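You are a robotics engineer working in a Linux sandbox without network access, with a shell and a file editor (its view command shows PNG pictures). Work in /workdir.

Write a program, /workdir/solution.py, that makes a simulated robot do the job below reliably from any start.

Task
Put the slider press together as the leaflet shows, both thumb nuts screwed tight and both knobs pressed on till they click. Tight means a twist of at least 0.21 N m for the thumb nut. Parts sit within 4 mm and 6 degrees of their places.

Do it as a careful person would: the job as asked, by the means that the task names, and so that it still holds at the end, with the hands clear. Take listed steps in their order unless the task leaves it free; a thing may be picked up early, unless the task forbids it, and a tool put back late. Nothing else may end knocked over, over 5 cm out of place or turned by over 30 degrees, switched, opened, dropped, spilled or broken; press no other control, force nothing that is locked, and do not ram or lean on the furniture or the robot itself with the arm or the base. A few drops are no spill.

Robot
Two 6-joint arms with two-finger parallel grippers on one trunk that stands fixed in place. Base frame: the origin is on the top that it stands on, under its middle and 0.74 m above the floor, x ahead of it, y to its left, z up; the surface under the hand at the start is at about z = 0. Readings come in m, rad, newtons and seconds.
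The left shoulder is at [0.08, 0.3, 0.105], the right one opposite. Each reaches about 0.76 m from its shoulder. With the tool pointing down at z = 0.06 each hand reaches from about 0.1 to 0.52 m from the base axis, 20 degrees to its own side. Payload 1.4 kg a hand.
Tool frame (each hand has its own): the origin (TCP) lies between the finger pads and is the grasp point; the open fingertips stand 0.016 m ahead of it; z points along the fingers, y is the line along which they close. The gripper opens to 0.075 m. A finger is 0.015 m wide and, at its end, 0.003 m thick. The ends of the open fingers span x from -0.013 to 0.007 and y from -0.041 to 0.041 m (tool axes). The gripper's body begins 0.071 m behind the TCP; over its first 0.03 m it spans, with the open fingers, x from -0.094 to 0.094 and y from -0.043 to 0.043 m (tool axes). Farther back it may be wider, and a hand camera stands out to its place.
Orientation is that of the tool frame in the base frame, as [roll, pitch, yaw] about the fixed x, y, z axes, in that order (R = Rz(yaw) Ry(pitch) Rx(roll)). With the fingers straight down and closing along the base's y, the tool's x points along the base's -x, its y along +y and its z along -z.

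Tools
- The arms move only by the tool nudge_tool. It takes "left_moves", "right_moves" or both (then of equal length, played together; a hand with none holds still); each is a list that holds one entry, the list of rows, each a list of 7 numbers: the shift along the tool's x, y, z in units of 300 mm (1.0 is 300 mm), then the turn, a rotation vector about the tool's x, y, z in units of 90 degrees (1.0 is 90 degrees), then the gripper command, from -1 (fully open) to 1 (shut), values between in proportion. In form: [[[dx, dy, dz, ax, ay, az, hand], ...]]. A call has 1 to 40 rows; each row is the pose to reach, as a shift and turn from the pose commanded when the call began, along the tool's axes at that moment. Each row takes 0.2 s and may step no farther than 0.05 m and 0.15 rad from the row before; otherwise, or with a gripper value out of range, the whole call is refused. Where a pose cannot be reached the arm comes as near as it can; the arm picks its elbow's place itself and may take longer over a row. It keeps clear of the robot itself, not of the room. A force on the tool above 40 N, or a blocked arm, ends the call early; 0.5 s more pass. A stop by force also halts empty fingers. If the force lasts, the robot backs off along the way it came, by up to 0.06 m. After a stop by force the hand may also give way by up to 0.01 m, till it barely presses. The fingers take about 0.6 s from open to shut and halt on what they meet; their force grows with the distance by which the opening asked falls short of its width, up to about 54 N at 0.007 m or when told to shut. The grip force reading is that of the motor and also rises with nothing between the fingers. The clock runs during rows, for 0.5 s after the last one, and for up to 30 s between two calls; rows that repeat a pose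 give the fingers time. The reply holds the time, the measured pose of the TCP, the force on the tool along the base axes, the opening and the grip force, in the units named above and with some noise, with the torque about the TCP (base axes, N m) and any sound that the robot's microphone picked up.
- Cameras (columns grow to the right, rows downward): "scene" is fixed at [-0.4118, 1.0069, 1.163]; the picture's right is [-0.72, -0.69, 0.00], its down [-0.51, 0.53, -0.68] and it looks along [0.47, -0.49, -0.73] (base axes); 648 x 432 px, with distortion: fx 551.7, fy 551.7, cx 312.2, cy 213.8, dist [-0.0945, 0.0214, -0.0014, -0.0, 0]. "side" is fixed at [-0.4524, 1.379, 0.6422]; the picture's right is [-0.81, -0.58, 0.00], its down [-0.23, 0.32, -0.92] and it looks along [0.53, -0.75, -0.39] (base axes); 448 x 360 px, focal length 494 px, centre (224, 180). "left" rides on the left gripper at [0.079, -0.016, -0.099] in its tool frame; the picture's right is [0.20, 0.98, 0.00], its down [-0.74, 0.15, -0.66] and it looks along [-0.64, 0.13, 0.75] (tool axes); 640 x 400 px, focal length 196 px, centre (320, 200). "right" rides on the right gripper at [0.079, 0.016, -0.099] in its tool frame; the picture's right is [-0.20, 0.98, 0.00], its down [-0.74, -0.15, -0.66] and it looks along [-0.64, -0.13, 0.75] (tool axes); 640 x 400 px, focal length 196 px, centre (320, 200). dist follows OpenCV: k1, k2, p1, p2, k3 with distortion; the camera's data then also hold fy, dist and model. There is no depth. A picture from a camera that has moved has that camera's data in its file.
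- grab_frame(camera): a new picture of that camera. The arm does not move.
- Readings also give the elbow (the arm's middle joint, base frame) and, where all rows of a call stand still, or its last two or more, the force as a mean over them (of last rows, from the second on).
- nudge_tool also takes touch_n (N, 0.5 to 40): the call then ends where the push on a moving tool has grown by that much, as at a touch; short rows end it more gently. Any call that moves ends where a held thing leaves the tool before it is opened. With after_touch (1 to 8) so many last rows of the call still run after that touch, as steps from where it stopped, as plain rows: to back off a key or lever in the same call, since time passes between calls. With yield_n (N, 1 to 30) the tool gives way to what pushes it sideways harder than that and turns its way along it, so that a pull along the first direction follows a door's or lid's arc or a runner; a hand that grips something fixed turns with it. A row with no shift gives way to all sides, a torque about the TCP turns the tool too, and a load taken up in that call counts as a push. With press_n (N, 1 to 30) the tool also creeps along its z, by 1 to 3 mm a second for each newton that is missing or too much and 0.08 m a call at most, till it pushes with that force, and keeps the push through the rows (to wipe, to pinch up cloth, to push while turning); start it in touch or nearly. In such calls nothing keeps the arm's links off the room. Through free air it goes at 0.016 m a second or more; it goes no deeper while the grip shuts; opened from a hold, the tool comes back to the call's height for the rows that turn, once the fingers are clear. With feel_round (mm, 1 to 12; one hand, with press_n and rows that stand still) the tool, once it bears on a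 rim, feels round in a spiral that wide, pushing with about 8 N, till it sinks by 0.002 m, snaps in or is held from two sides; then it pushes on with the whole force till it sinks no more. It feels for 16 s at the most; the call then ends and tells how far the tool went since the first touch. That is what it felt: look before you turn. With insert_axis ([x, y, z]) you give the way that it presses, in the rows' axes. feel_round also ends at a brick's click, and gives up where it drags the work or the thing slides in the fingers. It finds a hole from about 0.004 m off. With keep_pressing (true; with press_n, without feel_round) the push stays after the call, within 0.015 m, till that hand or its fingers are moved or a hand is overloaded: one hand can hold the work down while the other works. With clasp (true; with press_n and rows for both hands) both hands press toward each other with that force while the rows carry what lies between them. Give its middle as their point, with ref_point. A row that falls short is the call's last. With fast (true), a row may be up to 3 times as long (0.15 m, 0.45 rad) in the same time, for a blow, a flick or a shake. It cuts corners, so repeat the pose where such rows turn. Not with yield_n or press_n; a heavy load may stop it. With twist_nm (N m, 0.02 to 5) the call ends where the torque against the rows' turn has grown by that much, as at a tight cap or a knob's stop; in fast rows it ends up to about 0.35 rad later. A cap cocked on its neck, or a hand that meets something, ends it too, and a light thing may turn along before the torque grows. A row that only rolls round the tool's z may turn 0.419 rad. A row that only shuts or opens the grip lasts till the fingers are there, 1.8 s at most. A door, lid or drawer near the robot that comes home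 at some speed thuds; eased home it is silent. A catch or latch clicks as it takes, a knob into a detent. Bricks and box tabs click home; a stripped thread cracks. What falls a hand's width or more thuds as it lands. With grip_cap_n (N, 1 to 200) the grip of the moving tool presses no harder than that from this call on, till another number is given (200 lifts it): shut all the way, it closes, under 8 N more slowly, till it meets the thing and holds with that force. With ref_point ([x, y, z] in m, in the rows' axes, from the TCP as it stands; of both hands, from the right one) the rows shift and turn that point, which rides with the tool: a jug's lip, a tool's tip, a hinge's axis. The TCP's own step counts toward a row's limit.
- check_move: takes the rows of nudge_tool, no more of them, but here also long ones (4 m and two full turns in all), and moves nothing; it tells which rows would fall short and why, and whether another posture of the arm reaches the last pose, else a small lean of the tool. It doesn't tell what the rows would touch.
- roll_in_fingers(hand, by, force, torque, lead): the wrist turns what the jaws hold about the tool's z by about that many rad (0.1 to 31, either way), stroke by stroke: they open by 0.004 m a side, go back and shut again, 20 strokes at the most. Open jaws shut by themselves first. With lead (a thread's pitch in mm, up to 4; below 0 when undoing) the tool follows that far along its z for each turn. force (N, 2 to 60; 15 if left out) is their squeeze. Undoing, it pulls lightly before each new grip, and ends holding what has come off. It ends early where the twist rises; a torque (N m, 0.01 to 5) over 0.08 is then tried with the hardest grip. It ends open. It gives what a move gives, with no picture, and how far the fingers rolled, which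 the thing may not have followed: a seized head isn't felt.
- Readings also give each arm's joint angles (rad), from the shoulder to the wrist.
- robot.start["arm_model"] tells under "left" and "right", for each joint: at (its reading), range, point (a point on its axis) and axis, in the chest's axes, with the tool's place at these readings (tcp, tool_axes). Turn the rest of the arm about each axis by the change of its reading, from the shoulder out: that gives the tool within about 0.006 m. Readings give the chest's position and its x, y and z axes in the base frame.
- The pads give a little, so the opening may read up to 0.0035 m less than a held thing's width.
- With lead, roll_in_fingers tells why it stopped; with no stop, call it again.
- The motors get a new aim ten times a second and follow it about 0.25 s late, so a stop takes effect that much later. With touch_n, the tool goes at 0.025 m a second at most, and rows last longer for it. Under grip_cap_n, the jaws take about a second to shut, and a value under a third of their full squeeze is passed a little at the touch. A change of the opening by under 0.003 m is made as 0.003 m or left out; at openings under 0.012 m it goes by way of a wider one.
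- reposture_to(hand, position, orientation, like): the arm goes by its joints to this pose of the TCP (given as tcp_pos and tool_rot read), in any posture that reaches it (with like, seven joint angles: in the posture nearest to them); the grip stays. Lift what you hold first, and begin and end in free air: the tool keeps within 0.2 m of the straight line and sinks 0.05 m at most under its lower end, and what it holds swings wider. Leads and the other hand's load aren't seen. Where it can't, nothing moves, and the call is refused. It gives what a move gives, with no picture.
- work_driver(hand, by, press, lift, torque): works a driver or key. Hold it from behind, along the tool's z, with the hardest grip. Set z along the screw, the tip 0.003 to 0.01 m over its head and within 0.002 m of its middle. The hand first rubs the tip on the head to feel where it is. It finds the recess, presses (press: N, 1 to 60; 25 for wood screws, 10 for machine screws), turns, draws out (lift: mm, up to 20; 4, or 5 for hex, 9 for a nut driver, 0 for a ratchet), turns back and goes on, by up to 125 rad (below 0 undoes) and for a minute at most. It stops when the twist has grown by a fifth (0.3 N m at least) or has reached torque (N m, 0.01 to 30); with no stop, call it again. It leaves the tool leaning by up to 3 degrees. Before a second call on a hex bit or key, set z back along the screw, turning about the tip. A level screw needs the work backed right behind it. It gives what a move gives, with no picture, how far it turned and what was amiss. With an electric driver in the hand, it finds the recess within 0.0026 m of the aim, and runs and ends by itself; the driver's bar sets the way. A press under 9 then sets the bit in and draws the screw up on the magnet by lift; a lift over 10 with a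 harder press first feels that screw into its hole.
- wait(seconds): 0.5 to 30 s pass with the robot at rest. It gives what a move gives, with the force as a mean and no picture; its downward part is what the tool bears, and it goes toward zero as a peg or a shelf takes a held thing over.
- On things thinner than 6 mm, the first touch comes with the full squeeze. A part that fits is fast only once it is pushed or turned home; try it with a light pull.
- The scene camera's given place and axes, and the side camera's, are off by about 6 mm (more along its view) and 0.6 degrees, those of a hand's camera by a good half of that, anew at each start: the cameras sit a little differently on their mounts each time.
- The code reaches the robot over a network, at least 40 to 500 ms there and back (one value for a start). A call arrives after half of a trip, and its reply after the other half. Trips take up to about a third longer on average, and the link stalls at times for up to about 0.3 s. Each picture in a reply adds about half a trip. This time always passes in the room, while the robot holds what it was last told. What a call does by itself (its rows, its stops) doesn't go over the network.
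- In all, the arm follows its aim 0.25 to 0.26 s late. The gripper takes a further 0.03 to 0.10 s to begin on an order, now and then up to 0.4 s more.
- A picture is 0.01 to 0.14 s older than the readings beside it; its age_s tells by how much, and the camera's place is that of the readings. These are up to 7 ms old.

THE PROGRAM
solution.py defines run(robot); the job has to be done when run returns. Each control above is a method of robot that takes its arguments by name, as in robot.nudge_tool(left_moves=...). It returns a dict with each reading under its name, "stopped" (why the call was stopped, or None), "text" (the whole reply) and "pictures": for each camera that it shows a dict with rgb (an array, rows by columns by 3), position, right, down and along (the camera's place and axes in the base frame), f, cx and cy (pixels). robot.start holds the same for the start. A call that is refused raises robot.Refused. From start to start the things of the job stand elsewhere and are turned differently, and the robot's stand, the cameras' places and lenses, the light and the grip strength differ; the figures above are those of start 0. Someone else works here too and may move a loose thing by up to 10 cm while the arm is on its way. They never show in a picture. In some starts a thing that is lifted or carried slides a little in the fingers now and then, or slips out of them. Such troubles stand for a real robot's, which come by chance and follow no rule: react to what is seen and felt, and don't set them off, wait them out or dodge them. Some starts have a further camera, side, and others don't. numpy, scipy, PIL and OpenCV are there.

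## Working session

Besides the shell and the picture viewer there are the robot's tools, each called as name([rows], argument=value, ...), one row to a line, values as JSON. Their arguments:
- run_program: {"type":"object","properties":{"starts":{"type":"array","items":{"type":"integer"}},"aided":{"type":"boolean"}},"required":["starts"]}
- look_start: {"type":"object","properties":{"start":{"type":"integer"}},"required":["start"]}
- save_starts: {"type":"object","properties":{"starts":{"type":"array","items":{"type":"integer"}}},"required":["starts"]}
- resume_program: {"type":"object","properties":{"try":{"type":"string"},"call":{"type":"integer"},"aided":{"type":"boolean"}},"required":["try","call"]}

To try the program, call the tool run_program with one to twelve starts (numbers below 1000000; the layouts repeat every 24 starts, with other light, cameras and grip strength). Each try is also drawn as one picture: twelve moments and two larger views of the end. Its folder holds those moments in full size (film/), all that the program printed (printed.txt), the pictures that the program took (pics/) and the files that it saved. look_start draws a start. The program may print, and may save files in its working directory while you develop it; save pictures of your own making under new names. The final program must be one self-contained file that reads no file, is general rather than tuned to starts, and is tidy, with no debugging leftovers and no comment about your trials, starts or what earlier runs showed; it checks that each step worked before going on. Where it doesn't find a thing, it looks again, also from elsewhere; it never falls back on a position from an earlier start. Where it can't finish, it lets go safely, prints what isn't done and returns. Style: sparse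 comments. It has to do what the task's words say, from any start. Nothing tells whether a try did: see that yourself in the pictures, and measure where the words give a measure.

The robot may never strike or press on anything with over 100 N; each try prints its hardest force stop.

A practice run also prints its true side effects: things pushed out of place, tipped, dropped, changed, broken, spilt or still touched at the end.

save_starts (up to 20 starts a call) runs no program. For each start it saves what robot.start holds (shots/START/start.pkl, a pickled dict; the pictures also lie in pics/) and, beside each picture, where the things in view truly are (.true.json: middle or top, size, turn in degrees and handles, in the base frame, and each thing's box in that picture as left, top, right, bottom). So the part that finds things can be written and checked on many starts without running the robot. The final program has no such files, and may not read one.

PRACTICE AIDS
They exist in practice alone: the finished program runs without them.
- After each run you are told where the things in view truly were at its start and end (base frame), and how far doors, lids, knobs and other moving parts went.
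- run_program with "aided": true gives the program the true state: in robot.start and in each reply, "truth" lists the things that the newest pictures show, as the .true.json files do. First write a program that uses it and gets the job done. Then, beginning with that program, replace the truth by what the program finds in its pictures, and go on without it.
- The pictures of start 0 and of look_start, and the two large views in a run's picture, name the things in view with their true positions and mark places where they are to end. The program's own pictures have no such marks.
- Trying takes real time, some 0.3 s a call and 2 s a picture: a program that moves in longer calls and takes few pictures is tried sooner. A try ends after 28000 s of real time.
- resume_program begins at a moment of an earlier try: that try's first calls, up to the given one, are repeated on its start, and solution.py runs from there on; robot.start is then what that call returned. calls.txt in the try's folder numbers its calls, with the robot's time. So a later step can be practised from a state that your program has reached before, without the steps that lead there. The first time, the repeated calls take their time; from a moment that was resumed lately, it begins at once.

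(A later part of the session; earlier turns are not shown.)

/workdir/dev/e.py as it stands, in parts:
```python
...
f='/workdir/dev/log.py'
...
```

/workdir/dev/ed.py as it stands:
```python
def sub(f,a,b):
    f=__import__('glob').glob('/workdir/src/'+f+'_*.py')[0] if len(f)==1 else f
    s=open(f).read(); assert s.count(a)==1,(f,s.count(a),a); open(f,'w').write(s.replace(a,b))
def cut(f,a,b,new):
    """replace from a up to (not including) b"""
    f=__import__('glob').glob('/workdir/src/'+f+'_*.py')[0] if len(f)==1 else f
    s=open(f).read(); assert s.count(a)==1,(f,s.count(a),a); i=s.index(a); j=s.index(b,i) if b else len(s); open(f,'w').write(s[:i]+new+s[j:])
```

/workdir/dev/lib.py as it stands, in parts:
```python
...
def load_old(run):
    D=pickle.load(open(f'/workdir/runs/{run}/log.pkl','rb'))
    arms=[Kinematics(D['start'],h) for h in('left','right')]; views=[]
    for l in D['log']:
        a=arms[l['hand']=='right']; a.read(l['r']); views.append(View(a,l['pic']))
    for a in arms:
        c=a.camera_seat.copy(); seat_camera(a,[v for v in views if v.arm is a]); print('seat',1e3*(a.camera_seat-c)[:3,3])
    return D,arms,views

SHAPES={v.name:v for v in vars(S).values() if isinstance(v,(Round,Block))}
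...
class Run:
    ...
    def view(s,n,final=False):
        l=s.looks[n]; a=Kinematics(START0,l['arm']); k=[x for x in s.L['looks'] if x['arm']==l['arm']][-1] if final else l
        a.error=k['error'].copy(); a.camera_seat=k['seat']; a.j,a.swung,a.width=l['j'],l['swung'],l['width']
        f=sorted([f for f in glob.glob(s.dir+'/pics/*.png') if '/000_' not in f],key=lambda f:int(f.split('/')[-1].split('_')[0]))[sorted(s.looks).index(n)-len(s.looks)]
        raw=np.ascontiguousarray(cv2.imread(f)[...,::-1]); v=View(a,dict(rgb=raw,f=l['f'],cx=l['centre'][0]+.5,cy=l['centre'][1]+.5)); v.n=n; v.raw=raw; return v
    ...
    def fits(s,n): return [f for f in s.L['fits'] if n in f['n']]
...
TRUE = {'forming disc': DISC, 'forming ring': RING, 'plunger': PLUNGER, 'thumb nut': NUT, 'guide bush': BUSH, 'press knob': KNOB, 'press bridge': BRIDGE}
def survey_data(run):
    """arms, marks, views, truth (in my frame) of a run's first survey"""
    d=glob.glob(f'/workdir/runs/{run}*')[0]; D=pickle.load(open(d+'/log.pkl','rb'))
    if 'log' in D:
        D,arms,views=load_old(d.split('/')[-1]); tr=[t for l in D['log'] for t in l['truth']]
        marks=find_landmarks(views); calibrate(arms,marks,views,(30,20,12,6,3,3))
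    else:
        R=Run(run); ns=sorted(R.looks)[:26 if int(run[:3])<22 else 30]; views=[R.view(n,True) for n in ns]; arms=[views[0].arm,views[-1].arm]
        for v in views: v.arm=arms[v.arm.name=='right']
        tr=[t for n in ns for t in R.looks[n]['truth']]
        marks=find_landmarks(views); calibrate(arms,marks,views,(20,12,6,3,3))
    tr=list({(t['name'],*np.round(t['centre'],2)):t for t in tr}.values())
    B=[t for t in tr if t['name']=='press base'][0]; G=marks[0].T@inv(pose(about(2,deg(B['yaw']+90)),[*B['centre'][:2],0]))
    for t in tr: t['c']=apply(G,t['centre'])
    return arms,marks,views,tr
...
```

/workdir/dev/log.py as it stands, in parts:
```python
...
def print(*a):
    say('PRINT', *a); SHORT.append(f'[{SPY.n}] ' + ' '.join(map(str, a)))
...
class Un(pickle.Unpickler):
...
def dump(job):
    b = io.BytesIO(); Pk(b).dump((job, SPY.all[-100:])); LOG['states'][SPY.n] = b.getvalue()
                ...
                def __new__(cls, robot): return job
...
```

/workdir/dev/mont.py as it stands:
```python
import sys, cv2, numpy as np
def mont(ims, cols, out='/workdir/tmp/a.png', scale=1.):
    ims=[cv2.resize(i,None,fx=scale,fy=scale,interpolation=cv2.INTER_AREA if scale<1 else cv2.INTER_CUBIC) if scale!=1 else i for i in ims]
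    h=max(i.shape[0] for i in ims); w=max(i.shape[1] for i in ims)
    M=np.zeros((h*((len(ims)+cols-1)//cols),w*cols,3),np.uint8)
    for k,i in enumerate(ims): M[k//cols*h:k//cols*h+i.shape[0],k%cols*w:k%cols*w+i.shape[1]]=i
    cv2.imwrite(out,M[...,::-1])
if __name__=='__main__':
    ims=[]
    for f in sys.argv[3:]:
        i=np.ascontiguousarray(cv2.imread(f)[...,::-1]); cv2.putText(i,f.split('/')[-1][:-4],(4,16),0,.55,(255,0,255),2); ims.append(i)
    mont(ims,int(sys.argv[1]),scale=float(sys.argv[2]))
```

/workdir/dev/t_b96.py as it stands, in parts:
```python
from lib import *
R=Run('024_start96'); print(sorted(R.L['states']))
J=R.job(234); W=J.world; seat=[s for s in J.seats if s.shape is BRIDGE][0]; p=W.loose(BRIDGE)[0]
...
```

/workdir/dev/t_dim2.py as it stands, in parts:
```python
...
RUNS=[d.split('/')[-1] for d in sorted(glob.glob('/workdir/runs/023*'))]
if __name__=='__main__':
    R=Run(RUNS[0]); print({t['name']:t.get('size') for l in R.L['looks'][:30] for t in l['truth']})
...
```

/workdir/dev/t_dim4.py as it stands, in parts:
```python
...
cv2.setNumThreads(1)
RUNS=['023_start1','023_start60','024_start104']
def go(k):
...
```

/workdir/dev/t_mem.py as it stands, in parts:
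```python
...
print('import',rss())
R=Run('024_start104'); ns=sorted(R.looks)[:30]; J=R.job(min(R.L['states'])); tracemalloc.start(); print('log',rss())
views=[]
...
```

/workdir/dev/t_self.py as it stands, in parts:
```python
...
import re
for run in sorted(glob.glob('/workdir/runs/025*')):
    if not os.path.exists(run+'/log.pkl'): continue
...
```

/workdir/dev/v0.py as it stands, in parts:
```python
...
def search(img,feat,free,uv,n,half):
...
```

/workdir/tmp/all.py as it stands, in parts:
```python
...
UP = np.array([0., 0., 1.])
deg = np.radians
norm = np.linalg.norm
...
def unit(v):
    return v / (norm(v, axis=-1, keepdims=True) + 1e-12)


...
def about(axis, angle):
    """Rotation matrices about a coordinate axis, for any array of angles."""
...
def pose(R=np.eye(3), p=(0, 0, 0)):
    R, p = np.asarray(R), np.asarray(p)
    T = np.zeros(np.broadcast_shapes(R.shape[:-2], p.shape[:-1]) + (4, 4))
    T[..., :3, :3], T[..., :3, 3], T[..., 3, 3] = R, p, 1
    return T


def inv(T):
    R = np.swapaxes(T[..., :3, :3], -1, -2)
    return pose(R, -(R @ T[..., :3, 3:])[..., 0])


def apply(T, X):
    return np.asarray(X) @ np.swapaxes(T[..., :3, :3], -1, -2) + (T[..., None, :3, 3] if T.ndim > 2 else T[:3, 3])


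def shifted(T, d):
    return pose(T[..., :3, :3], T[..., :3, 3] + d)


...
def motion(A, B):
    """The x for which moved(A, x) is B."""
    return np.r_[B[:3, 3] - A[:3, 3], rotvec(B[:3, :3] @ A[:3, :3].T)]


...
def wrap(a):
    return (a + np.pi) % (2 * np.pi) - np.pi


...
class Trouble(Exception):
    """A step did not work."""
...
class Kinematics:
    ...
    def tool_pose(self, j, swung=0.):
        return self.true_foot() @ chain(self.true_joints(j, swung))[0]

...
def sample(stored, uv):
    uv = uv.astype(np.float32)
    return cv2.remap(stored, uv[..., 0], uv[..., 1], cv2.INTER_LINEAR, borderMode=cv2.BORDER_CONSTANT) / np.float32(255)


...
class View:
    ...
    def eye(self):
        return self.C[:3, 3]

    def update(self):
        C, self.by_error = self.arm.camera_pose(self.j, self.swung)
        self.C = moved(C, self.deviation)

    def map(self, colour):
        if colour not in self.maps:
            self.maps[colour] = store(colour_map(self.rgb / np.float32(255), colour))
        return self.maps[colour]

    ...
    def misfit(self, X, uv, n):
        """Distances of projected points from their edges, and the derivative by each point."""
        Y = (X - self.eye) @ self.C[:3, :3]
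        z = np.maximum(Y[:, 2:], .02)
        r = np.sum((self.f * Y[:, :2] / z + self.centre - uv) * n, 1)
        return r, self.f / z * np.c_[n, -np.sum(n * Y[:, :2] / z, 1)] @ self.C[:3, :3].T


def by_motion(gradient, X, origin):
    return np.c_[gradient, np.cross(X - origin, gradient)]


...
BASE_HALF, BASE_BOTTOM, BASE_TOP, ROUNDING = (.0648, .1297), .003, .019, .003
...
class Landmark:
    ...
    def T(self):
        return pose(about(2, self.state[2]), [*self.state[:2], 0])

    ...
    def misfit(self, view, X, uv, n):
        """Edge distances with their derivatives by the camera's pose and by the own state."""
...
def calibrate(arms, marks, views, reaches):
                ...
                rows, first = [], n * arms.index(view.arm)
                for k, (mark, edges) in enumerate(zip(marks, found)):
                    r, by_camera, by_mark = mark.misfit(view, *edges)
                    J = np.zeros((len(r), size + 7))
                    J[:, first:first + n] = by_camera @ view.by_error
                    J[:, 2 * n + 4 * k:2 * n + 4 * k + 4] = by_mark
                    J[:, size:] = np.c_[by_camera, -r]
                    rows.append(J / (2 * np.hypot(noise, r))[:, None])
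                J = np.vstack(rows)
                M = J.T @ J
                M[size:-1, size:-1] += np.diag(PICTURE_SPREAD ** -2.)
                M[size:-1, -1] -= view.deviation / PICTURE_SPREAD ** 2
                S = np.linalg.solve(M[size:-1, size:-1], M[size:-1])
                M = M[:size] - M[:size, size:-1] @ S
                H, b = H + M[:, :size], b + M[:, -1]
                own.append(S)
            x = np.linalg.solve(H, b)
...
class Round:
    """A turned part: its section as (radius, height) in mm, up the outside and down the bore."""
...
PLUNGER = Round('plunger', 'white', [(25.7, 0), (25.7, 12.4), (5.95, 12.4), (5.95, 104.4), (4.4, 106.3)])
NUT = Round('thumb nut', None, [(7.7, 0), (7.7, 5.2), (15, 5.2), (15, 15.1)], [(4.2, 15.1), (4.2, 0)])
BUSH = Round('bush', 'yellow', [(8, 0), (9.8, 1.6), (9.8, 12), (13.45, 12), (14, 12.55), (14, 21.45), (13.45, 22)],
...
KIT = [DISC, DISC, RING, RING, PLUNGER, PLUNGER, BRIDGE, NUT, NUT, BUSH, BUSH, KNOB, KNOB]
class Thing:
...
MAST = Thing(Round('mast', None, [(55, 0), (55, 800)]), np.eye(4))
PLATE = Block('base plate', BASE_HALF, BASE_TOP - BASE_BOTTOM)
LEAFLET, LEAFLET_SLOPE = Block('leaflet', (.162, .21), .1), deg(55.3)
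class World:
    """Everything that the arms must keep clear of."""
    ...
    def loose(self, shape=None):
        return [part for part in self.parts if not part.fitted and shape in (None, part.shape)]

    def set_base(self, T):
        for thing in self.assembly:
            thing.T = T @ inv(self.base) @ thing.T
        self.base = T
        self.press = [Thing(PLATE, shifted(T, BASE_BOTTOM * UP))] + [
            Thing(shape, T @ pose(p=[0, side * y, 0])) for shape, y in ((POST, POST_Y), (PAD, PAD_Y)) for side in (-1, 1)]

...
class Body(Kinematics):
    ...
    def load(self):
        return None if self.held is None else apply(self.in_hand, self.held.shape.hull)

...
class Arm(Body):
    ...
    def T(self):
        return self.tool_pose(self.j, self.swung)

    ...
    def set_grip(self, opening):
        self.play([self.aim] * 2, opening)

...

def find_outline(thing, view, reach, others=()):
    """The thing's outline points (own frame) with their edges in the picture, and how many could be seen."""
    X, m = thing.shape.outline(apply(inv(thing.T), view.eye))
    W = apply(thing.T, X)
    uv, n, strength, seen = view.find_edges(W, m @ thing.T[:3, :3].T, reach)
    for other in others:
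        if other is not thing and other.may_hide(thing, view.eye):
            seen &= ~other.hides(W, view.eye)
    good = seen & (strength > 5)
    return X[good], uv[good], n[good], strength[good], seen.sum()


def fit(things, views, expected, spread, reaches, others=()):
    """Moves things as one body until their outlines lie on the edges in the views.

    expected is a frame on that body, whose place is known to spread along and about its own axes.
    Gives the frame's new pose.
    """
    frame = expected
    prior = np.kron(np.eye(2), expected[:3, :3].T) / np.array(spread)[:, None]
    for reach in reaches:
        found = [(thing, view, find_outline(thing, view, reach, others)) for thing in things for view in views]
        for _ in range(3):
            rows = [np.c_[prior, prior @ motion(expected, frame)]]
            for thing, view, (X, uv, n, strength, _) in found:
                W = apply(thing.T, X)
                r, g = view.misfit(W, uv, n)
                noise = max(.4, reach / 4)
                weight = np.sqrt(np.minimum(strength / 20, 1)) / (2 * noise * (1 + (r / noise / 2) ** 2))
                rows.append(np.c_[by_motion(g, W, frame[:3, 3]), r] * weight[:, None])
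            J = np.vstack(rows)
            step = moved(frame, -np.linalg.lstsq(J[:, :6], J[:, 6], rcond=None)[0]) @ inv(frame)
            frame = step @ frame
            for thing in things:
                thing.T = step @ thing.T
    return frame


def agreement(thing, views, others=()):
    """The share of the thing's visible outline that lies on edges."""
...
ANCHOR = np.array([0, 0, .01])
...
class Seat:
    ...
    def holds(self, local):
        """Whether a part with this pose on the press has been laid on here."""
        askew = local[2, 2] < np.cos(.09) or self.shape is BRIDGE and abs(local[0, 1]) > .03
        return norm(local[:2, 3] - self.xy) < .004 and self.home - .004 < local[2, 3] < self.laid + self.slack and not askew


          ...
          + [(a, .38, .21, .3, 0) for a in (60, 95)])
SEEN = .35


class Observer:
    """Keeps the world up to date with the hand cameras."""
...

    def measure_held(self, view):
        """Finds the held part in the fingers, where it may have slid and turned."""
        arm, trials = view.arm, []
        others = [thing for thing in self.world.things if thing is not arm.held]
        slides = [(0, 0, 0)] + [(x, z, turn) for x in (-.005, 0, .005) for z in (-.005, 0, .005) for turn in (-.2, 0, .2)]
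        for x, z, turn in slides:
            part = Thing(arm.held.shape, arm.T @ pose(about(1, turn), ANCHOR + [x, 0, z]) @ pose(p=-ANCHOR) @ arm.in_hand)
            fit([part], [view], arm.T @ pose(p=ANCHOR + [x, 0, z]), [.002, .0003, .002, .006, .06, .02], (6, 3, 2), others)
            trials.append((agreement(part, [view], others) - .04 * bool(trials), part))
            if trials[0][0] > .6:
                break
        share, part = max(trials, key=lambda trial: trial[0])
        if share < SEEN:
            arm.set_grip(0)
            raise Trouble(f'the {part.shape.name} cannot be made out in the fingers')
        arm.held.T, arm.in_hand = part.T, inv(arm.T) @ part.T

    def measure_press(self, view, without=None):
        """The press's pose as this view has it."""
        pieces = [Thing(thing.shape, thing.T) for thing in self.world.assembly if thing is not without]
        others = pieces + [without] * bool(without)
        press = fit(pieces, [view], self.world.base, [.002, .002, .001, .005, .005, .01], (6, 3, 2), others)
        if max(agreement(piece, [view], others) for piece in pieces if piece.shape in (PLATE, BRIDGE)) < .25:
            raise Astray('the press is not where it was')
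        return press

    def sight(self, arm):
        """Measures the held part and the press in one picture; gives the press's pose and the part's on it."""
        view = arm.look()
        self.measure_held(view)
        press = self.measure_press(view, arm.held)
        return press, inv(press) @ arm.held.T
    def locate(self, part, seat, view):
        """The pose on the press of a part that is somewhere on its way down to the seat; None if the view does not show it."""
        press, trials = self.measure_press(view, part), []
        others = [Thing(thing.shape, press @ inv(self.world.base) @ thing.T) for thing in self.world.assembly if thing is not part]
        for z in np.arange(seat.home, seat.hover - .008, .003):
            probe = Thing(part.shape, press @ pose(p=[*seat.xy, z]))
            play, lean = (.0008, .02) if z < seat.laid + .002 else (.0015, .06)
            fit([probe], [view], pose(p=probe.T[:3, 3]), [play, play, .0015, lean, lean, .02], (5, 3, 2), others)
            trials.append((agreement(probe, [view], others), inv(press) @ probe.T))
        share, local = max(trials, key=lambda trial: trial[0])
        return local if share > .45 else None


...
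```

```bash
cd /workdir/dev; cat > bench.py <<'E'
from lib import *
import multiprocessing as mp
cv2.setNumThreads(1)
def tframe(B): return pose(about(2,wrap(2*deg(B['yaw']+90))/2),[*B['centre'][:2],0])
class A: pass
def sequences(run):
    """yield per look: (R, n, look, truth frame, new grasp?)"""
    R=Run(run); prev=None; B=None
    for n,l in sorted(R.looks.items()):
        B=([t for t in l['truth'] if t['name']=='press base'] or [B])[-1]
        new=l['held'] and not(prev and prev['held']==l['held'] and prev['arm']==l['arm']); prev=l
        yield R,n,l,B,new
def world_at(R,n):
    """things of the look; the assembly is what the logged press fit moved"""
    l=R.looks[n]; th=[(Thing(SHAPES[a],T),h) for a,T,h in l['things'] if a in SHAPES]
    pr=[f for f in R.fits(n) if f['things'][0][0]=='base plate']
    W=World(); held=([t for t,h in th if h] or [None])[0]
    plate=[t for t,h in th if t.shape is PLATE][0]; W.set_base(shifted(plate.T,-BASE_BOTTOM*UP))
    W.parts=[t for t,h in th if t.shape in KIT]
    if pr:
        for t in W.parts: t.fitted=any(a==t.shape.name and np.allclose(b,t.T) for a,b,_ in pr[0]['things'])
    O=Observer.__new__(Observer); O.world=W
    return O,held,bool(pr)
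def true_local(l,B,shape,mid):
    c=[apply(inv(tframe(B)),t['centre']) for t in l['truth'] if TRUE.get(t['name']) is shape]
    return min(c,key=lambda c:norm(c-mid)) if c else None
RUNS=[d.split('/')[-1] for d in sorted(glob.glob('/workdir/runs/025*')) if os.path.exists(d+'/log.pkl')]+['024_start104','024_start96','023_start60','023_start1']
def held_run(run):
    out=[]; state=None
    for R,n,l,B,new in sequences(run):
        if not l['held']: continue
        O,held,sighted=world_at(R,n); v=R.view(n); arm=v.arm
        arm.__class__=type('K',(Kinematics,),dict(T=property(lambda s:s.tool_pose(s.j,s.swung)),set_grip=lambda s,o:None))
        if new: state=dict(in_hand=l['in_hand'],gripped=l['in_hand'])
        vars(arm).update(state); arm.held=held; held.T=arm.T@arm.in_hand; G=arm.gripped
        t0=time.process_time()
        try: O.measure_held(v)
        except Trouble as e: out.append((run,n,held.shape.name,None,str(e))); continue
        t0=time.process_time()-t0
        state=dict(in_hand=arm.in_hand,gripped=arm.gripped)
        if not sighted: continue
        try: press=O.measure_press(v,held)
        except Trouble as e: continue
        mid=apply(inv(press),held.middle); c=true_local(l,B,held.shape,mid)
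        if c is not None and mid[2]<.17: out.append((run,n,held.shape.name,1e3*(c-mid),np.degrees(np.arcsin(-unit(held.middle-v.eye)[2])),G is not arm.gripped,t0))
    return out
def report(label,rows):
    print(label,'fails',[(r[0][-3:],r[1]) for r in rows if r[3] is None],'slides',sum(r[5] for r in rows if r[3] is not None))
    s=''
    for name in dict.fromkeys(r[2] for r in rows):
        E=np.array([r[3] for r in rows if r[2]==name and r[3] is not None]); h=np.hypot(E[:,0],E[:,1])
        s+=f'  {name[-7:]:7s} n{len(E):4d} mean {E.mean(0).round(1)} xy {np.percentile(h,[50,90,99]).round(1)} z {np.percentile(np.abs(E[:,2]),[50,90,99]).round(1)}\n'
    print(s,end='',flush=True)
def go(label,f=held_run,runs=RUNS):
    with mp.Pool(2) as P: rows=sum(P.map(f,runs,1),[])
    report(label,rows); return rows
if __name__=='__main__': pickle.dump(go(sys.argv[1]),open(f'/workdir/tmp/bench_{sys.argv[1]}.pkl','wb'))
E
time python3 bench.py old
```

```text
old fails [('123', 237)] slides 0
  disc    n 166 mean [ 0.6 -0.1  0.4] xy [1.1 2.2 3.4] z [0.6 1.4 2.2]
  ring    n 160 mean [-0.1 -0.2  1.3] xy [1.2 1.7 2.1] z [0.9 3.3 4.6]
  plunger n 136 mean [-0.4 -0.5 -0.2] xy [1.  2.5 3.8] z [0.5 1.5 3.8]
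  bridge  n 132 mean [ 0.  -0.9 -0.2] xy [1.2 2.2 2.9] z [0.4 1.  2.1]
  umb nut n 158 mean [ 0.5 -0.2 -0.1] xy [1.1 2.3 8.5] z [0.7 1.6 2.6]
  bush    n 144 mean [-0.1 -0.2 -0.2] xy [1.  1.6 2.2] z [0.4 1.1 2.1]
  knob    n  94 mean [-0.4 -0.5  1.2] xy [1.1 1.8 2.2] z [1.3 2.2 2.6]
real	0m55.543s
user	1m40.836s
sys	0m5.033s
```

```bash
cd /workdir/dev; cat > e.py <<'E'
from ed import *
sub('e',"NUT = Round('thumb nut', None, [(7.7, 0), (7.7, 5.2), (15, 5.2), (15, 15.1)], [(4.2, 15.1), (4.2, 0)])",
 "NUT = Round('thumb nut', None, [(7.4, 0), (7.4, 4.3), (14.85, 4.3), (14.85, 15)], [(4.35, 15), (4.35, 0)])")
cut('h',"        found = [(thing, view, find_outline","            J = np.vstack(rows)","""        found = [(thing, view, find_outline(thing, view, reach, others)) for thing in things for view in views]
        for _ in range(3):
            rows = [np.c_[prior, np.zeros((6, 2)), prior @ motion(expected, frame)], np.eye(9)[6:8] / np.array([[SWELL], [BLOOM]])]
            for thing, view, (X, uv, n, strength, _) in found:
                W = apply(thing.T, X)
                r, g = view.misfit(W, uv, n)
                noise = max(.4, reach / 4)
                weight = np.sqrt(np.minimum(strength / 20, 1)) / (2 * noise * (1 + (r / noise / 2) ** 2))
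                lum = sample(view.rgb, uv[:, None] + n[:, None] * [[-1.5], [1.5]]).sum(2) if len(uv) else np.zeros((0, 2))
                rows.append(np.c_[by_motion(g, W, frame[:3, 3]), 1 + 0 * r, np.tanh((lum[:, 0] - lum[:, 1]) / 100), r] * weight[:, None])
""")
sub('h',"-np.linalg.lstsq(J[:, :6], J[:, 6], rcond=None)[0])","-np.linalg.lstsq(J[:, :-1], J[:, -1], rcond=None)[0])")
sub('h',"def find_outline(","SWELL, BLOOM = .3, .3\n\n\ndef find_outline(")
cut('m',"    def measure_held(self, view):","    def measure_press(","""    def measure_held(self, view):
        \"\"\"Finds the held part in the fingers. One picture tells its distance poorly, so it is taken to lie as it
        was gripped unless it has plainly slid, which it does up or down.\"\"\"
        arm = view.arm
        others = [thing for thing in self.world.things if thing is not arm.held]
        gripped, anchor = arm.T @ arm.gripped, arm.T @ pose(about(1, np.arctan2(*-arm.T[2, [0, 2]])), ANCHOR)

        def trial(aside, down, turn, freedom):
            start = anchor @ pose(p=[aside, 0, down])
            part = Thing(arm.held.shape, start @ pose(about(1, turn)) @ inv(anchor) @ gripped)
            fit([part], [view], start, [HS, .0003, freedom, .008, .06, .02], (6, 3, 2), others)
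            return agreement(part, [view], others), part

        share, part = trial(0, 0, 0, VS)
        if norm(apply(part.T @ inv(gripped), anchor[:3, 3]) - anchor[:3, 3]) > SL:
            share, part = trial(0, 0, 0, .006)
            arm.gripped = inv(arm.T) @ part.T
        for asides, downs, turns in ((0,), (-.005, 0, .005, .01), (-.2, 0, .2)), ((-.005, 0, .005), np.arange(-.005, .04, .005), (-.4, -.2, 0, .2, .4)):
            if share < GOOD:
                best = max((trial(*slide, .003) for slide in itertools.product(asides, downs, turns)), key=lambda trial: trial[0])
                if best[0] > share + GAIN:
                    share, part = best
                    arm.gripped = inv(arm.T) @ part.T
            if share > .45:
                break
        if share < SEEN:
            arm.set_grip(0)
            raise Trouble(f'the {part.shape.name} cannot be made out in the fingers')
        arm.held.T, arm.in_hand = part.T, inv(arm.T) @ part.T

""")
sub('m',"SEEN = .35\n","SEEN = .35\nHS, VS, SL, GOOD, GAIN = .001, .001, .0025, .55, .12\n")
E
python3 e.py; cat > t_b1.py <<'E'
from bench import *
for spec in sys.argv[1:]:
    for kv in spec.split(','):
        k,v=kv.split('='); setattr(S,k,float(v))
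    rows=go(spec); pickle.dump(rows,open('/workdir/tmp/bench_last.pkl','wb'))
E
time python3 t_b1.py SWELL=.001,BLOOM=.001 SWELL=.3,BLOOM=.001 SWELL=.3,BLOOM=.3 SWELL=.001,BLOOM=.4
```

```text
SWELL=.001,BLOOM=.001 fails [] slides 12
  disc    n 166 mean [ 0.5 -0.3  0.4] xy [1.  1.9 2.7] z [0.7 1.4 2.2]
  ring    n 160 mean [-0.  -0.1  1. ] xy [1.1 1.7 2.5] z [0.9 2.7 3.9]
  plunger n 136 mean [-0.5 -0.4 -0.1] xy [0.9 1.7 3. ] z [0.5 1.1 2. ]
  bridge  n 132 mean [-0.1 -0.4 -0.1] xy [0.9 1.7 2.4] z [0.4 1.1 2. ]
  umb nut n 158 mean [-0.9 -0.1  0.4] xy [1.  3.2 4.3] z [0.7 1.6 3.5]
  bush    n 144 mean [ 0.  -0.3 -0.3] xy [1.2 1.9 2.8] z [0.5 1.9 2.7]
  knob    n  95 mean [-0.2 -0.5  1.3] xy [0.9 1.9 2.5] z [1.3 2.1 2.9]
SWELL=.3,BLOOM=.001 fails [] slides 14
  disc    n 166 mean [ 0.3 -0.2  0.6] xy [0.9 2.  2.8] z [0.9 1.7 2.5]
  ring    n 161 mean [-0.2 -0.1  1.2] xy [1.1 1.8 3.5] z [1.  3.  4.3]
  plunger n 136 mean [-0.8 -0.4  0.2] xy [1.1 2.  3.3] z [0.6 1.5 2.1]
  bridge  n 132 mean [-0.1 -0.3 -0.3] xy [0.8 1.8 2.4] z [0.4 0.9 1.8]
  umb nut n 158 mean [-1.  -0.1  0.5] xy [1.1 3.3 4.2] z [0.8 1.7 3.3]
  bush    n 144 mean [ 0.  -0.3 -0.3] xy [1.2 1.9 2.8] z [0.5 1.9 2.8]
  knob    n  94 mean [-0.2 -0.4  1.3] xy [1.1 2.  2.9] z [1.3 2.2 3. ]
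SWELL=.3,BLOOM=.3 fails [] slides 15
  disc    n 166 mean [ 0.2 -0.2  0.8] xy [0.9 1.9 2.8] z [1.  1.9 2.6]
  ring    n 161 mean [-0.3 -0.1  1.2] xy [1.1 1.7 3.7] z [1.  3.  4.1]
  plunger n 136 mean [-0.9 -0.4  0.4] xy [1.2 2.1 3.4] z [0.7 1.5 2. ]
  bridge  n 132 mean [-0.1 -0.4 -0.3] xy [0.9 1.7 2.5] z [0.4 1.  1.8]
  umb nut n 158 mean [-1.1 -0.2  0.6] xy [1.2 3.4 4. ] z [0.8 1.7 2.8]
  bush    n 144 mean [-0.  -0.3 -0.2] xy [1.2 2.  2.9] z [0.5 1.9 2.7]
  knob    n  95 mean [-0.2 -0.4  1.4] xy [1.1 2.2 3. ] z [1.3 2.4 3.3]
SWELL=.001,BLOOM=.4 fails [] slides 14
  disc    n 166 mean [ 0.3 -0.3  0.6] xy [0.9 1.8 2.8] z [0.9 1.6 2.4]
  ring    n 160 mean [-0.1 -0.1  1.1] xy [1.  1.6 2.8] z [0.9 2.8 3.8]
  plunger n 136 mean [-0.6 -0.4  0.1] xy [1.  1.8 3. ] z [0.5 1.2 1.9]
  bridge  n 132 mean [-0.1 -0.5 -0.1] xy [0.8 1.7 2.5] z [0.4 1.2 1.8]
  umb nut n 158 mean [-1.  -0.2  0.6] xy [1.1 3.4 4.3] z [0.8 1.7 3.6]
  bush    n 144 mean [ 0.  -0.3 -0.3] xy [1.1 1.9 2.8] z [0.5 1.9 2.7]
  knob    n  95 mean [-0.2 -0.5  1.3] xy [1.  2.3 3. ] z [1.3 2.2 3.3]
real	3m35.864s
user	6m38.020s
sys	0m19.316s
```

```bash
cd /workdir/dev; cat > t_b2.py <<'E'
from lib import *
rows=pickle.load(open('/workdir/tmp/bench_last.pkl','rb')); old={(r[0],r[1]):r for r in pickle.load(open('/workdir/tmp/bench_old.pkl','rb'))}
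seq=[];last=None
for r in rows:
    if r[3] is None: continue
    if last is None or r[0]!=last[0] or r[2]!=last[2] or r[1]-last[1]>14: seq.append([])
    seq[-1].append(r); last=r
for s in seq:
    E=np.median([r[3] for r in s],0); O=np.median([old[r[:2]][3] for r in s if r[:2] in old] or [[0,0,0]],0)
    if np.hypot(*E[:2])>float(sys.argv[1]) or abs(E[2])>float(sys.argv[2]) or any(r[5] for r in s): print(s[0][0][-3:],s[0][1],s[-1][1],s[0][2],len(s),'new',E.round(1),'old',O.round(1),'elev',round(s[-1][4]),[r[1] for r in s if r[5]])
E
python3 t_b2.py 2 2.4
```

```text
120 854 876 knob 5 new [-2.8 -0.3  2.6] old [-1.1 -0.2  1.8] elev 40 []
122 282 291 plunger 4 new [-2.8 -1.2  0.1] old [-0.9 -0.7 -0.5] elev 2 [291]
122 496 521 thumb nut 5 new [-1.9 -0.7  1.8] old [-0.5 -0.3  1.2] elev 39 []
123 112 152 disc 14 new [ 1.3 -1.7 -0.5] old [-0.1 -0.5 -0.2] elev 18 [119]
123 207 221 ring 5 new [-0.  -0.9  3. ] old [-0.  -1.2  1. ] elev 54 []
126 207 216 plunger 4 new [-0.6 -0.6  0.3] old [-0.3 -0.7 -0.4] elev 51 [216]
127 609 638 thumb nut 6 new [-4.  -0.9  3.4] old [-0.6 -0.5 -0.4] elev 48 [609]
129 141 195 disc 18 new [ 1.1  0.1 -0.1] old [ 2.2  0.2 -0.4] elev 7 [167]
130 265 286 bridge 8 new [-0.2 -0.5  1.6] old [-0.1 -0.7  1.7] elev 66 [265]
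136 177 188 ring 5 new [0.3 0.9 0.4] old [0.5 0.6 0.6] elev 46 [184]
136 211 223 ring 5 new [-0.3 -1.2  2.5] old [-0.4 -1.1  2.5] elev 55 []
136 1043 1058 knob 3 new [-1.1 -1.8  1.4] old [ 0.  -1.1  0.9] elev 33 []
141 147 158 ring 5 new [-0.5 -0.8  0.8] old [-0.4 -0.9  0.3] elev 55 [154]
141 322 331 thumb nut 4 new [-2.   0.4  1.4] old [-1.  -0.1  1.1] elev 33 []
141 461 512 thumb nut 18 new [-3.2  0.5  1. ] old [ 5.6 -0.5 -1.6] elev 18 []
142 171 182 ring 5 new [0.6 0.5 3.2] old [0.4 0.4 3.5] elev 58 []
142 777 777 bush 1 new [ 2.  -0.1 -2.1] old [ 1.2 -0.2 -1.3] elev 51 []
142 920 920 bush 1 new [ 1.6  1.  -2.6] old [ 0.9  0.9 -1.7] elev 51 []
142 1000 1000 bush 1 new [ 2.6  0.5 -2.5] old [ 1.7  0.4 -1.6] elev 51 []
143 132 140 disc 4 new [ 2.2 -0.2 -1.7] old [ 1.6 -0.1 -0.6] elev 57 []
143 497 517 thumb nut 4 new [-1.7 -1.   1.8] old [-0.3 -0.7  0.4] elev 48 [497]
104 128 137 ring 4 new [ 0.2 -0.8  2.1] old [-0.2 -1.2  2.6] elev 54 [137]
104 229 246 plunger 6 new [-2.5  0.6  0.7] old [-2.3  0.5  0.5] elev 23 []
104 496 524 thumb nut 6 new [-2.7  0.2  1.6] old [-0.7 -0.  -0.1] elev 47 []
104 878 878 bush 1 new [ 1.1 -0.6 -2.7] old [ 0.2 -0.3 -1.9] elev 48 []
104 900 900 bush 1 new [ 1.5 -0.3 -2.5] old [ 0.8 -0.  -1.8] elev 48 []
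104 924 924 bush 1 new [ 0.7 -0.2 -2.6] old [ 0.   0.1 -1.9] elev 48 []
104 946 946 bush 1 new [ 2.9 -0.6 -4.3] old [ 2.1 -0.3 -3.2] elev 48 []
t96 167 178 ring 5 new [ 0.  -1.   0.4] old [-0.  -1.3  0.8] elev 36 [167]
t60 145 169 ring 7 new [ 0.1 -0.9  0.4] old [ 0.1 -1.   0.9] elev 50 [147]
t60 191 207 ring 5 new [-0.2  0.6  2.8] old [-0.6  0.9  3.1] elev 55 []
t60 306 330 bridge 7 new [-0.4 -1.8 -0.4] old [-0.4 -1.6 -0.2] elev 43 [306, 318]
t60 535 535 thumb nut 1 new [-1.7 -1.2  1. ] old [-1.7 -1.4  1.2] elev 42 []
t60 702 710 bush 2 new [ 1.1 -2.6 -1.5] old [ 0.4 -2.  -0.7] elev 38 []
t60 812 818 knob 2 new [ 1.1 -2.5  0.7] old [ 0.3 -1.9  1.3] elev 37 []
rt1 177 190 ring 5 new [-1.3  2.3  2.8] old [0.8 1.2 0.5] elev 38 []
rt1 553 565 thumb nut 4 new [-3.8  0.9  1.5] old [-1.2 -0.1  0.1] elev 32 []
rt1 580 580 thumb nut 1 new [-2.  -0.7  1. ] old [-1.8 -0.7  1.1] elev 46 []
rt1 880 884 knob 3 new [-2.6  0.2  3. ] old [-1.5 -0.3  1.8] elev 41 []
```

```bash
cd /workdir/dev; cat > e.py <<'E'
from ed import *
cut('m',"        gripped, anchor = arm.T @ arm.gripped","        for asides,","""        gripped, grasp_point = arm.T @ arm.gripped, apply(arm.T, ANCHOR)

        def trial(way, aside=0, along=0, turn=0):
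            \"\"\"Fits the part, shifted and turned between the pads, leaving it free along the way only.\"\"\"
            anchor = arm.T @ pose(about(1, np.arctan2(*(way @ arm.T[:3, :3])[[0, 2]])), ANCHOR)
            start = anchor @ pose(p=[aside, 0, along])
            part = Thing(arm.held.shape, start @ pose(about(1, turn)) @ inv(anchor) @ gripped)
            fit([part], [view], start, [HS, .0003, .004, .008, .06, .02], (6, 3, 2), others)
            return agreement(part, [view], others), part

        share, part = trial(np.cross(grasp_point - view.eye, arm.T[:3, 1]))
        if norm(apply(part.T @ inv(gripped), grasp_point) - grasp_point) > SL:
            share, part = trial(-UP)
            arm.gripped = inv(arm.T) @ part.T
""")
sub('m',"trial(*slide, .003)","trial(-UP, *slide)")
E
python3 e.py; time python3 t_b1.py SWELL=.001,BLOOM=.001,HS=.0001 SWELL=.001,BLOOM=.001,HS=.0003  SWELL=.001,BLOOM=.001,HS=.0005; python3 t_b2.py 2 2.4
```

```text
SWELL=.001,BLOOM=.001,HS=.0001 fails [] slides 16
  disc    n 166 mean [ 0.3 -0.3  0.6] xy [1.  1.9 2.7] z [0.9 1.8 2.6]
  ring    n 161 mean [-0.  0.  1.] xy [1.1 1.7 3.7] z [1.  3.  4.1]
  plunger n 136 mean [-0.6 -0.4  0.1] xy [1.1 2.  3.4] z [0.6 1.5 2.2]
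  bridge  n 132 mean [-0.2  0.4 -0.2] xy [1.1 1.7 2.6] z [0.4 1.7 3.3]
  umb nut n 158 mean [-0.9 -0.1  0.4] xy [1.1 3.4 4.3] z [0.7 1.7 3.4]
  bush    n 144 mean [ 0.2 -0.3 -0.4] xy [1.3 2.2 3.4] z [0.6 2.2 3.3]
  knob    n  94 mean [-0.2 -0.5  1.3] xy [1.1 2.8 3.4] z [1.3 2.5 3.4]
SWELL=.001,BLOOM=.001,HS=.0003 fails [] slides 16
  disc    n 166 mean [ 0.4 -0.3  0.6] xy [1.  1.9 2.7] z [0.9 1.8 2.5]
  ring    n 160 mean [0.  0.  0.9] xy [1.  1.7 3.6] z [1.  2.5 4. ]
  plunger n 136 mean [-0.6 -0.4  0.1] xy [1.1 1.9 3.3] z [0.6 1.5 2.3]
  bridge  n 132 mean [-0.2  0.2 -0.2] xy [1.  1.7 2.4] z [0.4 1.4 3.7]
  umb nut n 158 mean [-0.9 -0.1  0.4] xy [1.  3.4 4.3] z [0.7 1.6 3.4]
  bush    n 144 mean [ 0.1 -0.3 -0.4] xy [1.2 2.1 3.3] z [0.6 2.2 3.2]
  knob    n  93 mean [-0.2 -0.4  1.3] xy [1.1 2.6 3.3] z [1.3 2.5 3.3]
SWELL=.001,BLOOM=.001,HS=.0005 fails [] slides 15
  disc    n 166 mean [ 0.4 -0.3  0.5] xy [1.  1.8 2.7] z [0.9 1.7 2.4]
  ring    n 160 mean [-0.  -0.   0.9] xy [1.  1.7 3.3] z [0.8 2.4 3.9]
  plunger n 136 mean [-0.6 -0.4  0. ] xy [1.  1.9 3.2] z [0.5 1.3 1.9]
  bridge  n 132 mean [-0.1  0.  -0.2] xy [0.9 1.7 2.3] z [0.4 1.1 3. ]
  umb nut n 158 mean [-0.9 -0.1  0.4] xy [1.1 3.3 4.3] z [0.7 1.7 3.4]
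  bush    n 144 mean [ 0.1 -0.3 -0.4] xy [1.2 2.1 3.2] z [0.6 2.1 3.1]
  knob    n  93 mean [-0.2 -0.4  1.3] xy [1.1 2.4 3.2] z [1.3 2.4 3.2]
120 854 876 knob 5 new [-2.7 -0.3  2.5] old [-1.1 -0.2  1.8] elev 40 []
122 282 291 plunger 4 new [-2.9 -1.2  0.1] old [-0.9 -0.7 -0.5] elev 2 [291]
122 326 341 bridge 6 new [-0.6  1.6 -2.8] old [-0.5  0.3 -0.8] elev 55 [339]
122 496 521 thumb nut 5 new [-2.  -0.8  1.9] old [-0.5 -0.3  1.2] elev 39 []
123 112 152 disc 14 new [ 1.3 -1.7 -0.6] old [-0.1 -0.5 -0.2] elev 18 []
123 207 221 ring 5 new [-0.2 -0.9  2.7] old [-0.  -1.2  1. ] elev 54 []
127 609 638 thumb nut 6 new [-3.8 -0.8  3.2] old [-0.6 -0.5 -0.4] elev 48 [609]
130 163 172 ring 4 new [-1.3  1.2  3.8] old [-0.7  1.   3. ] elev 57 []
136 177 188 ring 5 new [0.6 0.7 0.4] old [0.5 0.6 0.6] elev 46 [184]
136 211 223 ring 5 new [-0.1 -1.   2.1] old [-0.4 -1.1  2.5] elev 55 [223]
136 528 553 thumb nut 5 new [1.  0.4 0.9] old [1.  0.3 0.1] elev 39 [539]
136 1043 1058 knob 3 new [-1.1 -1.7  1.4] old [ 0.  -1.1  0.9] elev 33 []
141 147 158 ring 5 new [-0.4 -0.9  0.7] old [-0.4 -0.9  0.3] elev 55 [154]
141 175 192 ring 7 new [-0.3  0.4  1. ] old [0.1 0.3 1. ] elev 52 [188]
141 461 512 thumb nut 18 new [-3.2  0.5  1.1] old [ 5.6 -0.5 -1.6] elev 18 []
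142 171 182 ring 5 new [1.1 0.3 0.7] old [0.4 0.4 3.5] elev 57 [171]
142 732 732 bush 1 new [ 1.7 -0.3 -2.6] old [ 0.7 -0.4 -1.4] elev 51 []
142 777 777 bush 1 new [ 2.4 -0.  -2.5] old [ 1.2 -0.2 -1.3] elev 51 []
142 897 897 bush 1 new [ 1.9  0.5 -2.6] old [ 0.8  0.4 -1.3] elev 51 []
142 920 920 bush 1 new [ 2.   1.  -3.1] old [ 0.9  0.9 -1.7] elev 51 []
142 1000 1000 bush 1 new [ 3.   0.5 -3. ] old [ 1.7  0.4 -1.6] elev 51 []
143 132 140 disc 4 new [ 2.4 -0.3 -2.1] old [ 1.6 -0.1 -0.6] elev 57 []
143 156 167 ring 5 new [-0.2 -0.7  2. ] old [-0.8 -1.1  2.6] elev 56 [167]
143 186 197 ring 5 new [ 0.3  0.6 -0. ] old [0.1 0.6 1.6] elev 56 [188]
104 229 246 plunger 6 new [-2.5  0.6  0.7] old [-2.3  0.5  0.5] elev 23 []
104 496 524 thumb nut 6 new [-2.7  0.1  1.6] old [-0.7 -0.  -0.1] elev 47 []
104 773 773 bush 1 new [ 0.7 -0.2 -2.5] old [-0.2  0.1 -1.6] elev 48 []
104 795 795 bush 1 new [ 0.6  0.3 -2.7] old [-0.3  0.6 -1.7] elev 48 []
104 878 878 bush 1 new [ 1.3 -0.7 -3. ] old [ 0.2 -0.3 -1.9] elev 48 []
104 900 900 bush 1 new [ 1.8 -0.3 -2.8] old [ 0.8 -0.  -1.8] elev 48 []
104 924 924 bush 1 new [ 1.1 -0.2 -3. ] old [ 0.   0.1 -1.9] elev 48 []
104 946 946 bush 1 new [ 3.3 -0.8 -4.5] old [ 2.1 -0.3 -3.2] elev 48 []
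104 1024 1024 bush 1 new [ 1.2 -0.7 -2.4] old [ 0.3 -0.4 -1.6] elev 48 []
t96 167 178 ring 5 new [ 0.2 -0.6  0.3] old [-0.  -1.3  0.8] elev 36 [167]
t60 145 169 ring 7 new [ 0.3 -0.9  0.1] old [ 0.1 -1.   0.9] elev 50 [147]
t60 306 330 bridge 7 new [-0.5 -1.1  0. ] old [-0.4 -1.6 -0.2] elev 43 [306, 318]
t60 702 710 bush 2 new [ 1.4 -2.8 -1.7] old [ 0.4 -2.  -0.7] elev 38 []
t60 812 818 knob 2 new [ 1.2 -2.6  0.6] old [ 0.3 -1.9  1.3] elev 37 []
rt1 177 190 ring 5 new [-1.5  2.8  2.9] old [0.8 1.2 0.5] elev 38 []
rt1 553 565 thumb nut 4 new [-4.   1.   1.7] old [-1.2 -0.1  0.1] elev 32 []
rt1 823 839 knob 5 new [-1.4 -0.6  2.6] old [-0.3 -1.4  1. ] elev 41 []
rt1 880 884 knob 3 new [-2.8  0.3  3.2] old [-1.5 -0.3  1.8] elev 41 []
real	2m41.242s
user	5m0.118s
sys	0m13.642s
```

```bash
cd /workdir/dev; cat > t_b3.py <<'E'
from bench import *
import re
def loc_run(run):
    out=[]; ev={}; seat=None
    for l in open(f'/workdir/runs/{run}/log.txt'):
        m=re.search(r'=== advance (left |right |)(.*)',l)
        if m: seat=m.groups()
        if 'LOCATE' in l: ev[int(l[:4])]=seat
    for R,n,l,B,new in sequences(run):
        if n not in ev: continue
        O,_,ok=world_at(R,n); v=R.view(n); shape=SHAPES[ev[n][1]]; seat=Seat(shape,-1 if ev[n][0]=='right ' else 1)
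        ps=O.world.loose(shape)
        if not ps: continue
        part=min(ps,key=lambda p:norm(apply(inv(O.world.base),p.middle)[:2]-seat.xy))
        try: local=O.locate(part,seat,v)
        except Trouble: continue
        mid=apply(seat.local if local is None else local,[0,0,shape.height/2]); c=true_local(l,B,shape,mid)
        if c is None: continue
        tz=c[2]-shape.height/2
        out.append((run,n,shape.name,None if local is None else 1e3*(c-mid),tz,0,local is not None and seat.holds(local),seat.holds(pose(p=[*c[:2],tz]))))
    return out
if __name__=='__main__':
  for spec in sys.argv[1:]:
    for kv in spec.split(','):
        k,v=kv.split('='); setattr(S,k,float(v))
    rows=go(spec,loc_run)
    print('wrong',[(r[0][-3:],r[1],r[2],round(r[4]*1e3),None if r[3] is None else round(r[3][2],1)) for r in rows if r[6]!=r[7] or r[3] is not None and abs(r[3][2])>2.5])
E
cat > e.py <<'E'
from ed import *
sub('m',"play, lean = (.0008, .02) if","play, lean = (PL, LE) if")
sub('m',"HS, VS, SL, GOOD, GAIN = .001, .001,","PL, LE = .0008, .02\nHS, VS, SL, GOOD, GAIN = .001, .001,")
E
python3 e.py; time python3 t_b3.py SWELL=.001,BLOOM=.001 SWELL=.3,BLOOM=.3 SWELL=.001,BLOOM=.001,PL=.0003,LE=.01 SWELL=.3,BLOOM=.3,PL=.0003,LE=.01
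```

```text
SWELL=.001,BLOOM=.001 fails [('143', 730), ('143', 736), ('143', 945), ('143', 951)] slides 0
  disc    n  33 mean [ 1.2 -0.  -1. ] xy [1.3 2.4 3.9] z [1. 2. 3.]
  ring    n  30 mean [ 0.5  0.  -0.8] xy [0.7 1.3 1.6] z [0.7 1.5 2.3]
  plunger n  28 mean [-0.2 -0.3  0.1] xy [0.9 1.2 1.4] z [0.6 1.5 1.8]
  bridge  n  13 mean [-0.3 -0.7  0.1] xy [0.9 1.7 1.8] z [0.1 1.  1.6]
  umb nut n  50 mean [-0.1 -0.1 -0.5] xy [0.6 1.3 1.7] z [0.7 1.8 3.8]
  bush    n  64 mean [ 0.5  0.  -1.1] xy [0.9 1.6 2. ] z [0.9 2.3 3.3]
  knob    n  36 mean [ 0.4 -0.4  0.5] xy [0.9 1.9 2.5] z [0.5 1.4 1.7]
wrong [('136', 543, 'thumb nut', 122, np.float64(-3.9)), ('142', 327, 'thumb nut', 122, np.float64(-3.6)), ('142', 631, 'thumb nut', 114, np.float64(-2.5)), ('142', 723, 'bush', 103, np.float64(-3.3)), ('142', 768, 'bush', 103, np.float64(-3.2)), ('142', 790, 'bush', 103, np.float64(-3.1)), ('142', 888, 'bush', 103, np.float64(-3.1)), ('142', 1013, 'bush', 103, np.float64(-3.3)), ('143', 115, 'disc', 25, np.float64(-2.3)), ('143', 120, 'disc', 25, np.float64(-3.4)), ('143', 171, 'ring', 19, np.float64(-2.5)), ('104', 1037, 'bush', 103, np.float64(-2.6))]
SWELL=.3,BLOOM=.3 fails [('143', 730), ('143', 736), ('143', 945), ('143', 951)] slides 0
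  disc    n  33 mean [ 0.8 -0.  -0.4] xy [0.9 1.9 3.3] z [0.4 2.  2.1]
  ring    n  30 mean [ 0.2 -0.  -0.3] xy [0.5 0.9 1.1] z [0.3 0.8 0.9]
  plunger n  28 mean [-0.2 -0.2  0.2] xy [0.8 1.1 1.4] z [0.3 0.8 1.7]
  bridge  n  13 mean [-0.3 -0.7 -0.2] xy [0.9 1.6 1.8] z [0.3 0.7 1.4]
  umb nut n  50 mean [-0.  -0.1 -0.6] xy [0.7 1.3 1.7] z [0.7 1.9 5.3]
  bush    n  64 mean [ 0.5 -0.  -1.1] xy [0.8 1.6 2.2] z [0.8 2.9 3.2]
  knob    n  36 mean [ 0.3 -0.4  0.5] xy [0.9 1.8 2.4] z [0.7 1.5 1.9]
wrong [('136', 543, 'thumb nut', 122, np.float64(-4.3)), ('142', 327, 'thumb nut', 122, np.float64(-6.2)), ('142', 631, 'thumb nut', 114, np.float64(-2.6)), ('142', 723, 'bush', 103, np.float64(-3.1)), ('142', 745, 'bush', 103, np.float64(-3.1)), ('142', 768, 'bush', 103, np.float64(-3.0)), ('142', 790, 'bush', 103, np.float64(-2.9)), ('142', 888, 'bush', 103, np.float64(-3.1)), ('142', 910, 'bush', 103, np.float64(-3.2)), ('142', 933, 'bush', 103, np.float64(-3.2)), ('142', 1013, 'bush', 103, np.float64(-3.2)), ('104', 1037, 'bush', 103, np.float64(-2.6))]
SWELL=.001,BLOOM=.001,PL=.0003,LE=.01 fails [('143', 730), ('143', 736), ('143', 945), ('143', 951)] slides 0
  disc    n  33 mean [ 1.2  0.  -1.2] xy [1.3 2.4 3.9] z [1.1 2.  3. ]
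  ring    n  30 mean [ 0.5  0.  -1. ] xy [0.7 1.4 1.6] z [0.9 1.7 2.3]
  plunger n  28 mean [-0.1 -0.2 -0. ] xy [1.  1.2 1.4] z [0.7 1.6 1.8]
  bridge  n  13 mean [-0.3 -0.6 -0.1] xy [0.9 1.4 1.8] z [0.2 1.  1.6]
  umb nut n  50 mean [ 0.1 -0.  -0.9] xy [0.8 1.3 1.8] z [1.  2.3 4. ]
  bush    n  64 mean [ 0.2 -0.1 -0.7] xy [0.7 1.3 1.7] z [0.8 1.7 2.1]
  knob    n  36 mean [-0.  -0.4  0.8] xy [0.7 1.9 2.3] z [1. 2. 3.]
wrong [('122', 845, 'knob', 130, np.float64(-3.0)), ('127', 911, 'knob', 130, np.float64(-3.0)), ('136', 543, 'thumb nut', 122, np.float64(-3.9)), ('142', 327, 'thumb nut', 122, np.float64(-3.6)), ('142', 491, 'thumb nut', 122, np.float64(-2.6)), ('143', 115, 'disc', 25, np.float64(-2.3)), ('143', 120, 'disc', 25, np.float64(-3.4)), ('143', 171, 'ring', 19, np.float64(-2.5)), ('rt1', 569, 'thumb nut', 122, np.float64(-4.1))]
SWELL=.3,BLOOM=.3,PL=.0003,LE=.01 fails [('143', 730), ('143', 736), ('143', 945), ('143', 951)] slides 0
  disc    n  33 mean [ 1.  -0.  -0.7] xy [1.3 2.  3.3] z [1.1 2.  2.1]
  ring    n  30 mean [ 0.2 -0.  -0.4] xy [0.3 0.7 1.4] z [0.3 1.1 2.5]
  plunger n  28 mean [-0.2 -0.1  0.2] xy [0.9 1.3 1.9] z [0.5 1.5 2. ]
  bridge  n  13 mean [-0.3 -0.7 -0.3] xy [1.  1.6 2.1] z [0.4 0.9 1.4]
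  umb nut n  50 mean [ 0.1 -0.  -0.7] xy [0.8 1.2 1.7] z [0.7 2.2 5.3]
  bush    n  64 mean [ 0.1 -0.1 -0.5] xy [0.7 1.3 1.8] z [0.7 1.6 2.2]
  knob    n  36 mean [-0.1 -0.4  1.1] xy [0.8 1.5 1.9] z [1.1 1.9 2.3]
wrong [('136', 543, 'thumb nut', 122, np.float64(-4.3)), ('142', 327, 'thumb nut', 122, np.float64(-6.2)), ('142', 658, 'bush', 113, np.float64(-2.7)), ('143', 171, 'ring', 19, np.float64(-2.8)), ('143', 507, 'thumb nut', 122, np.float64(-2.7)), ('rt1', 569, 'thumb nut', 122, np.float64(-4.0))]
real	1m22.319s
user	2m29.699s
sys	0m3.620s
```

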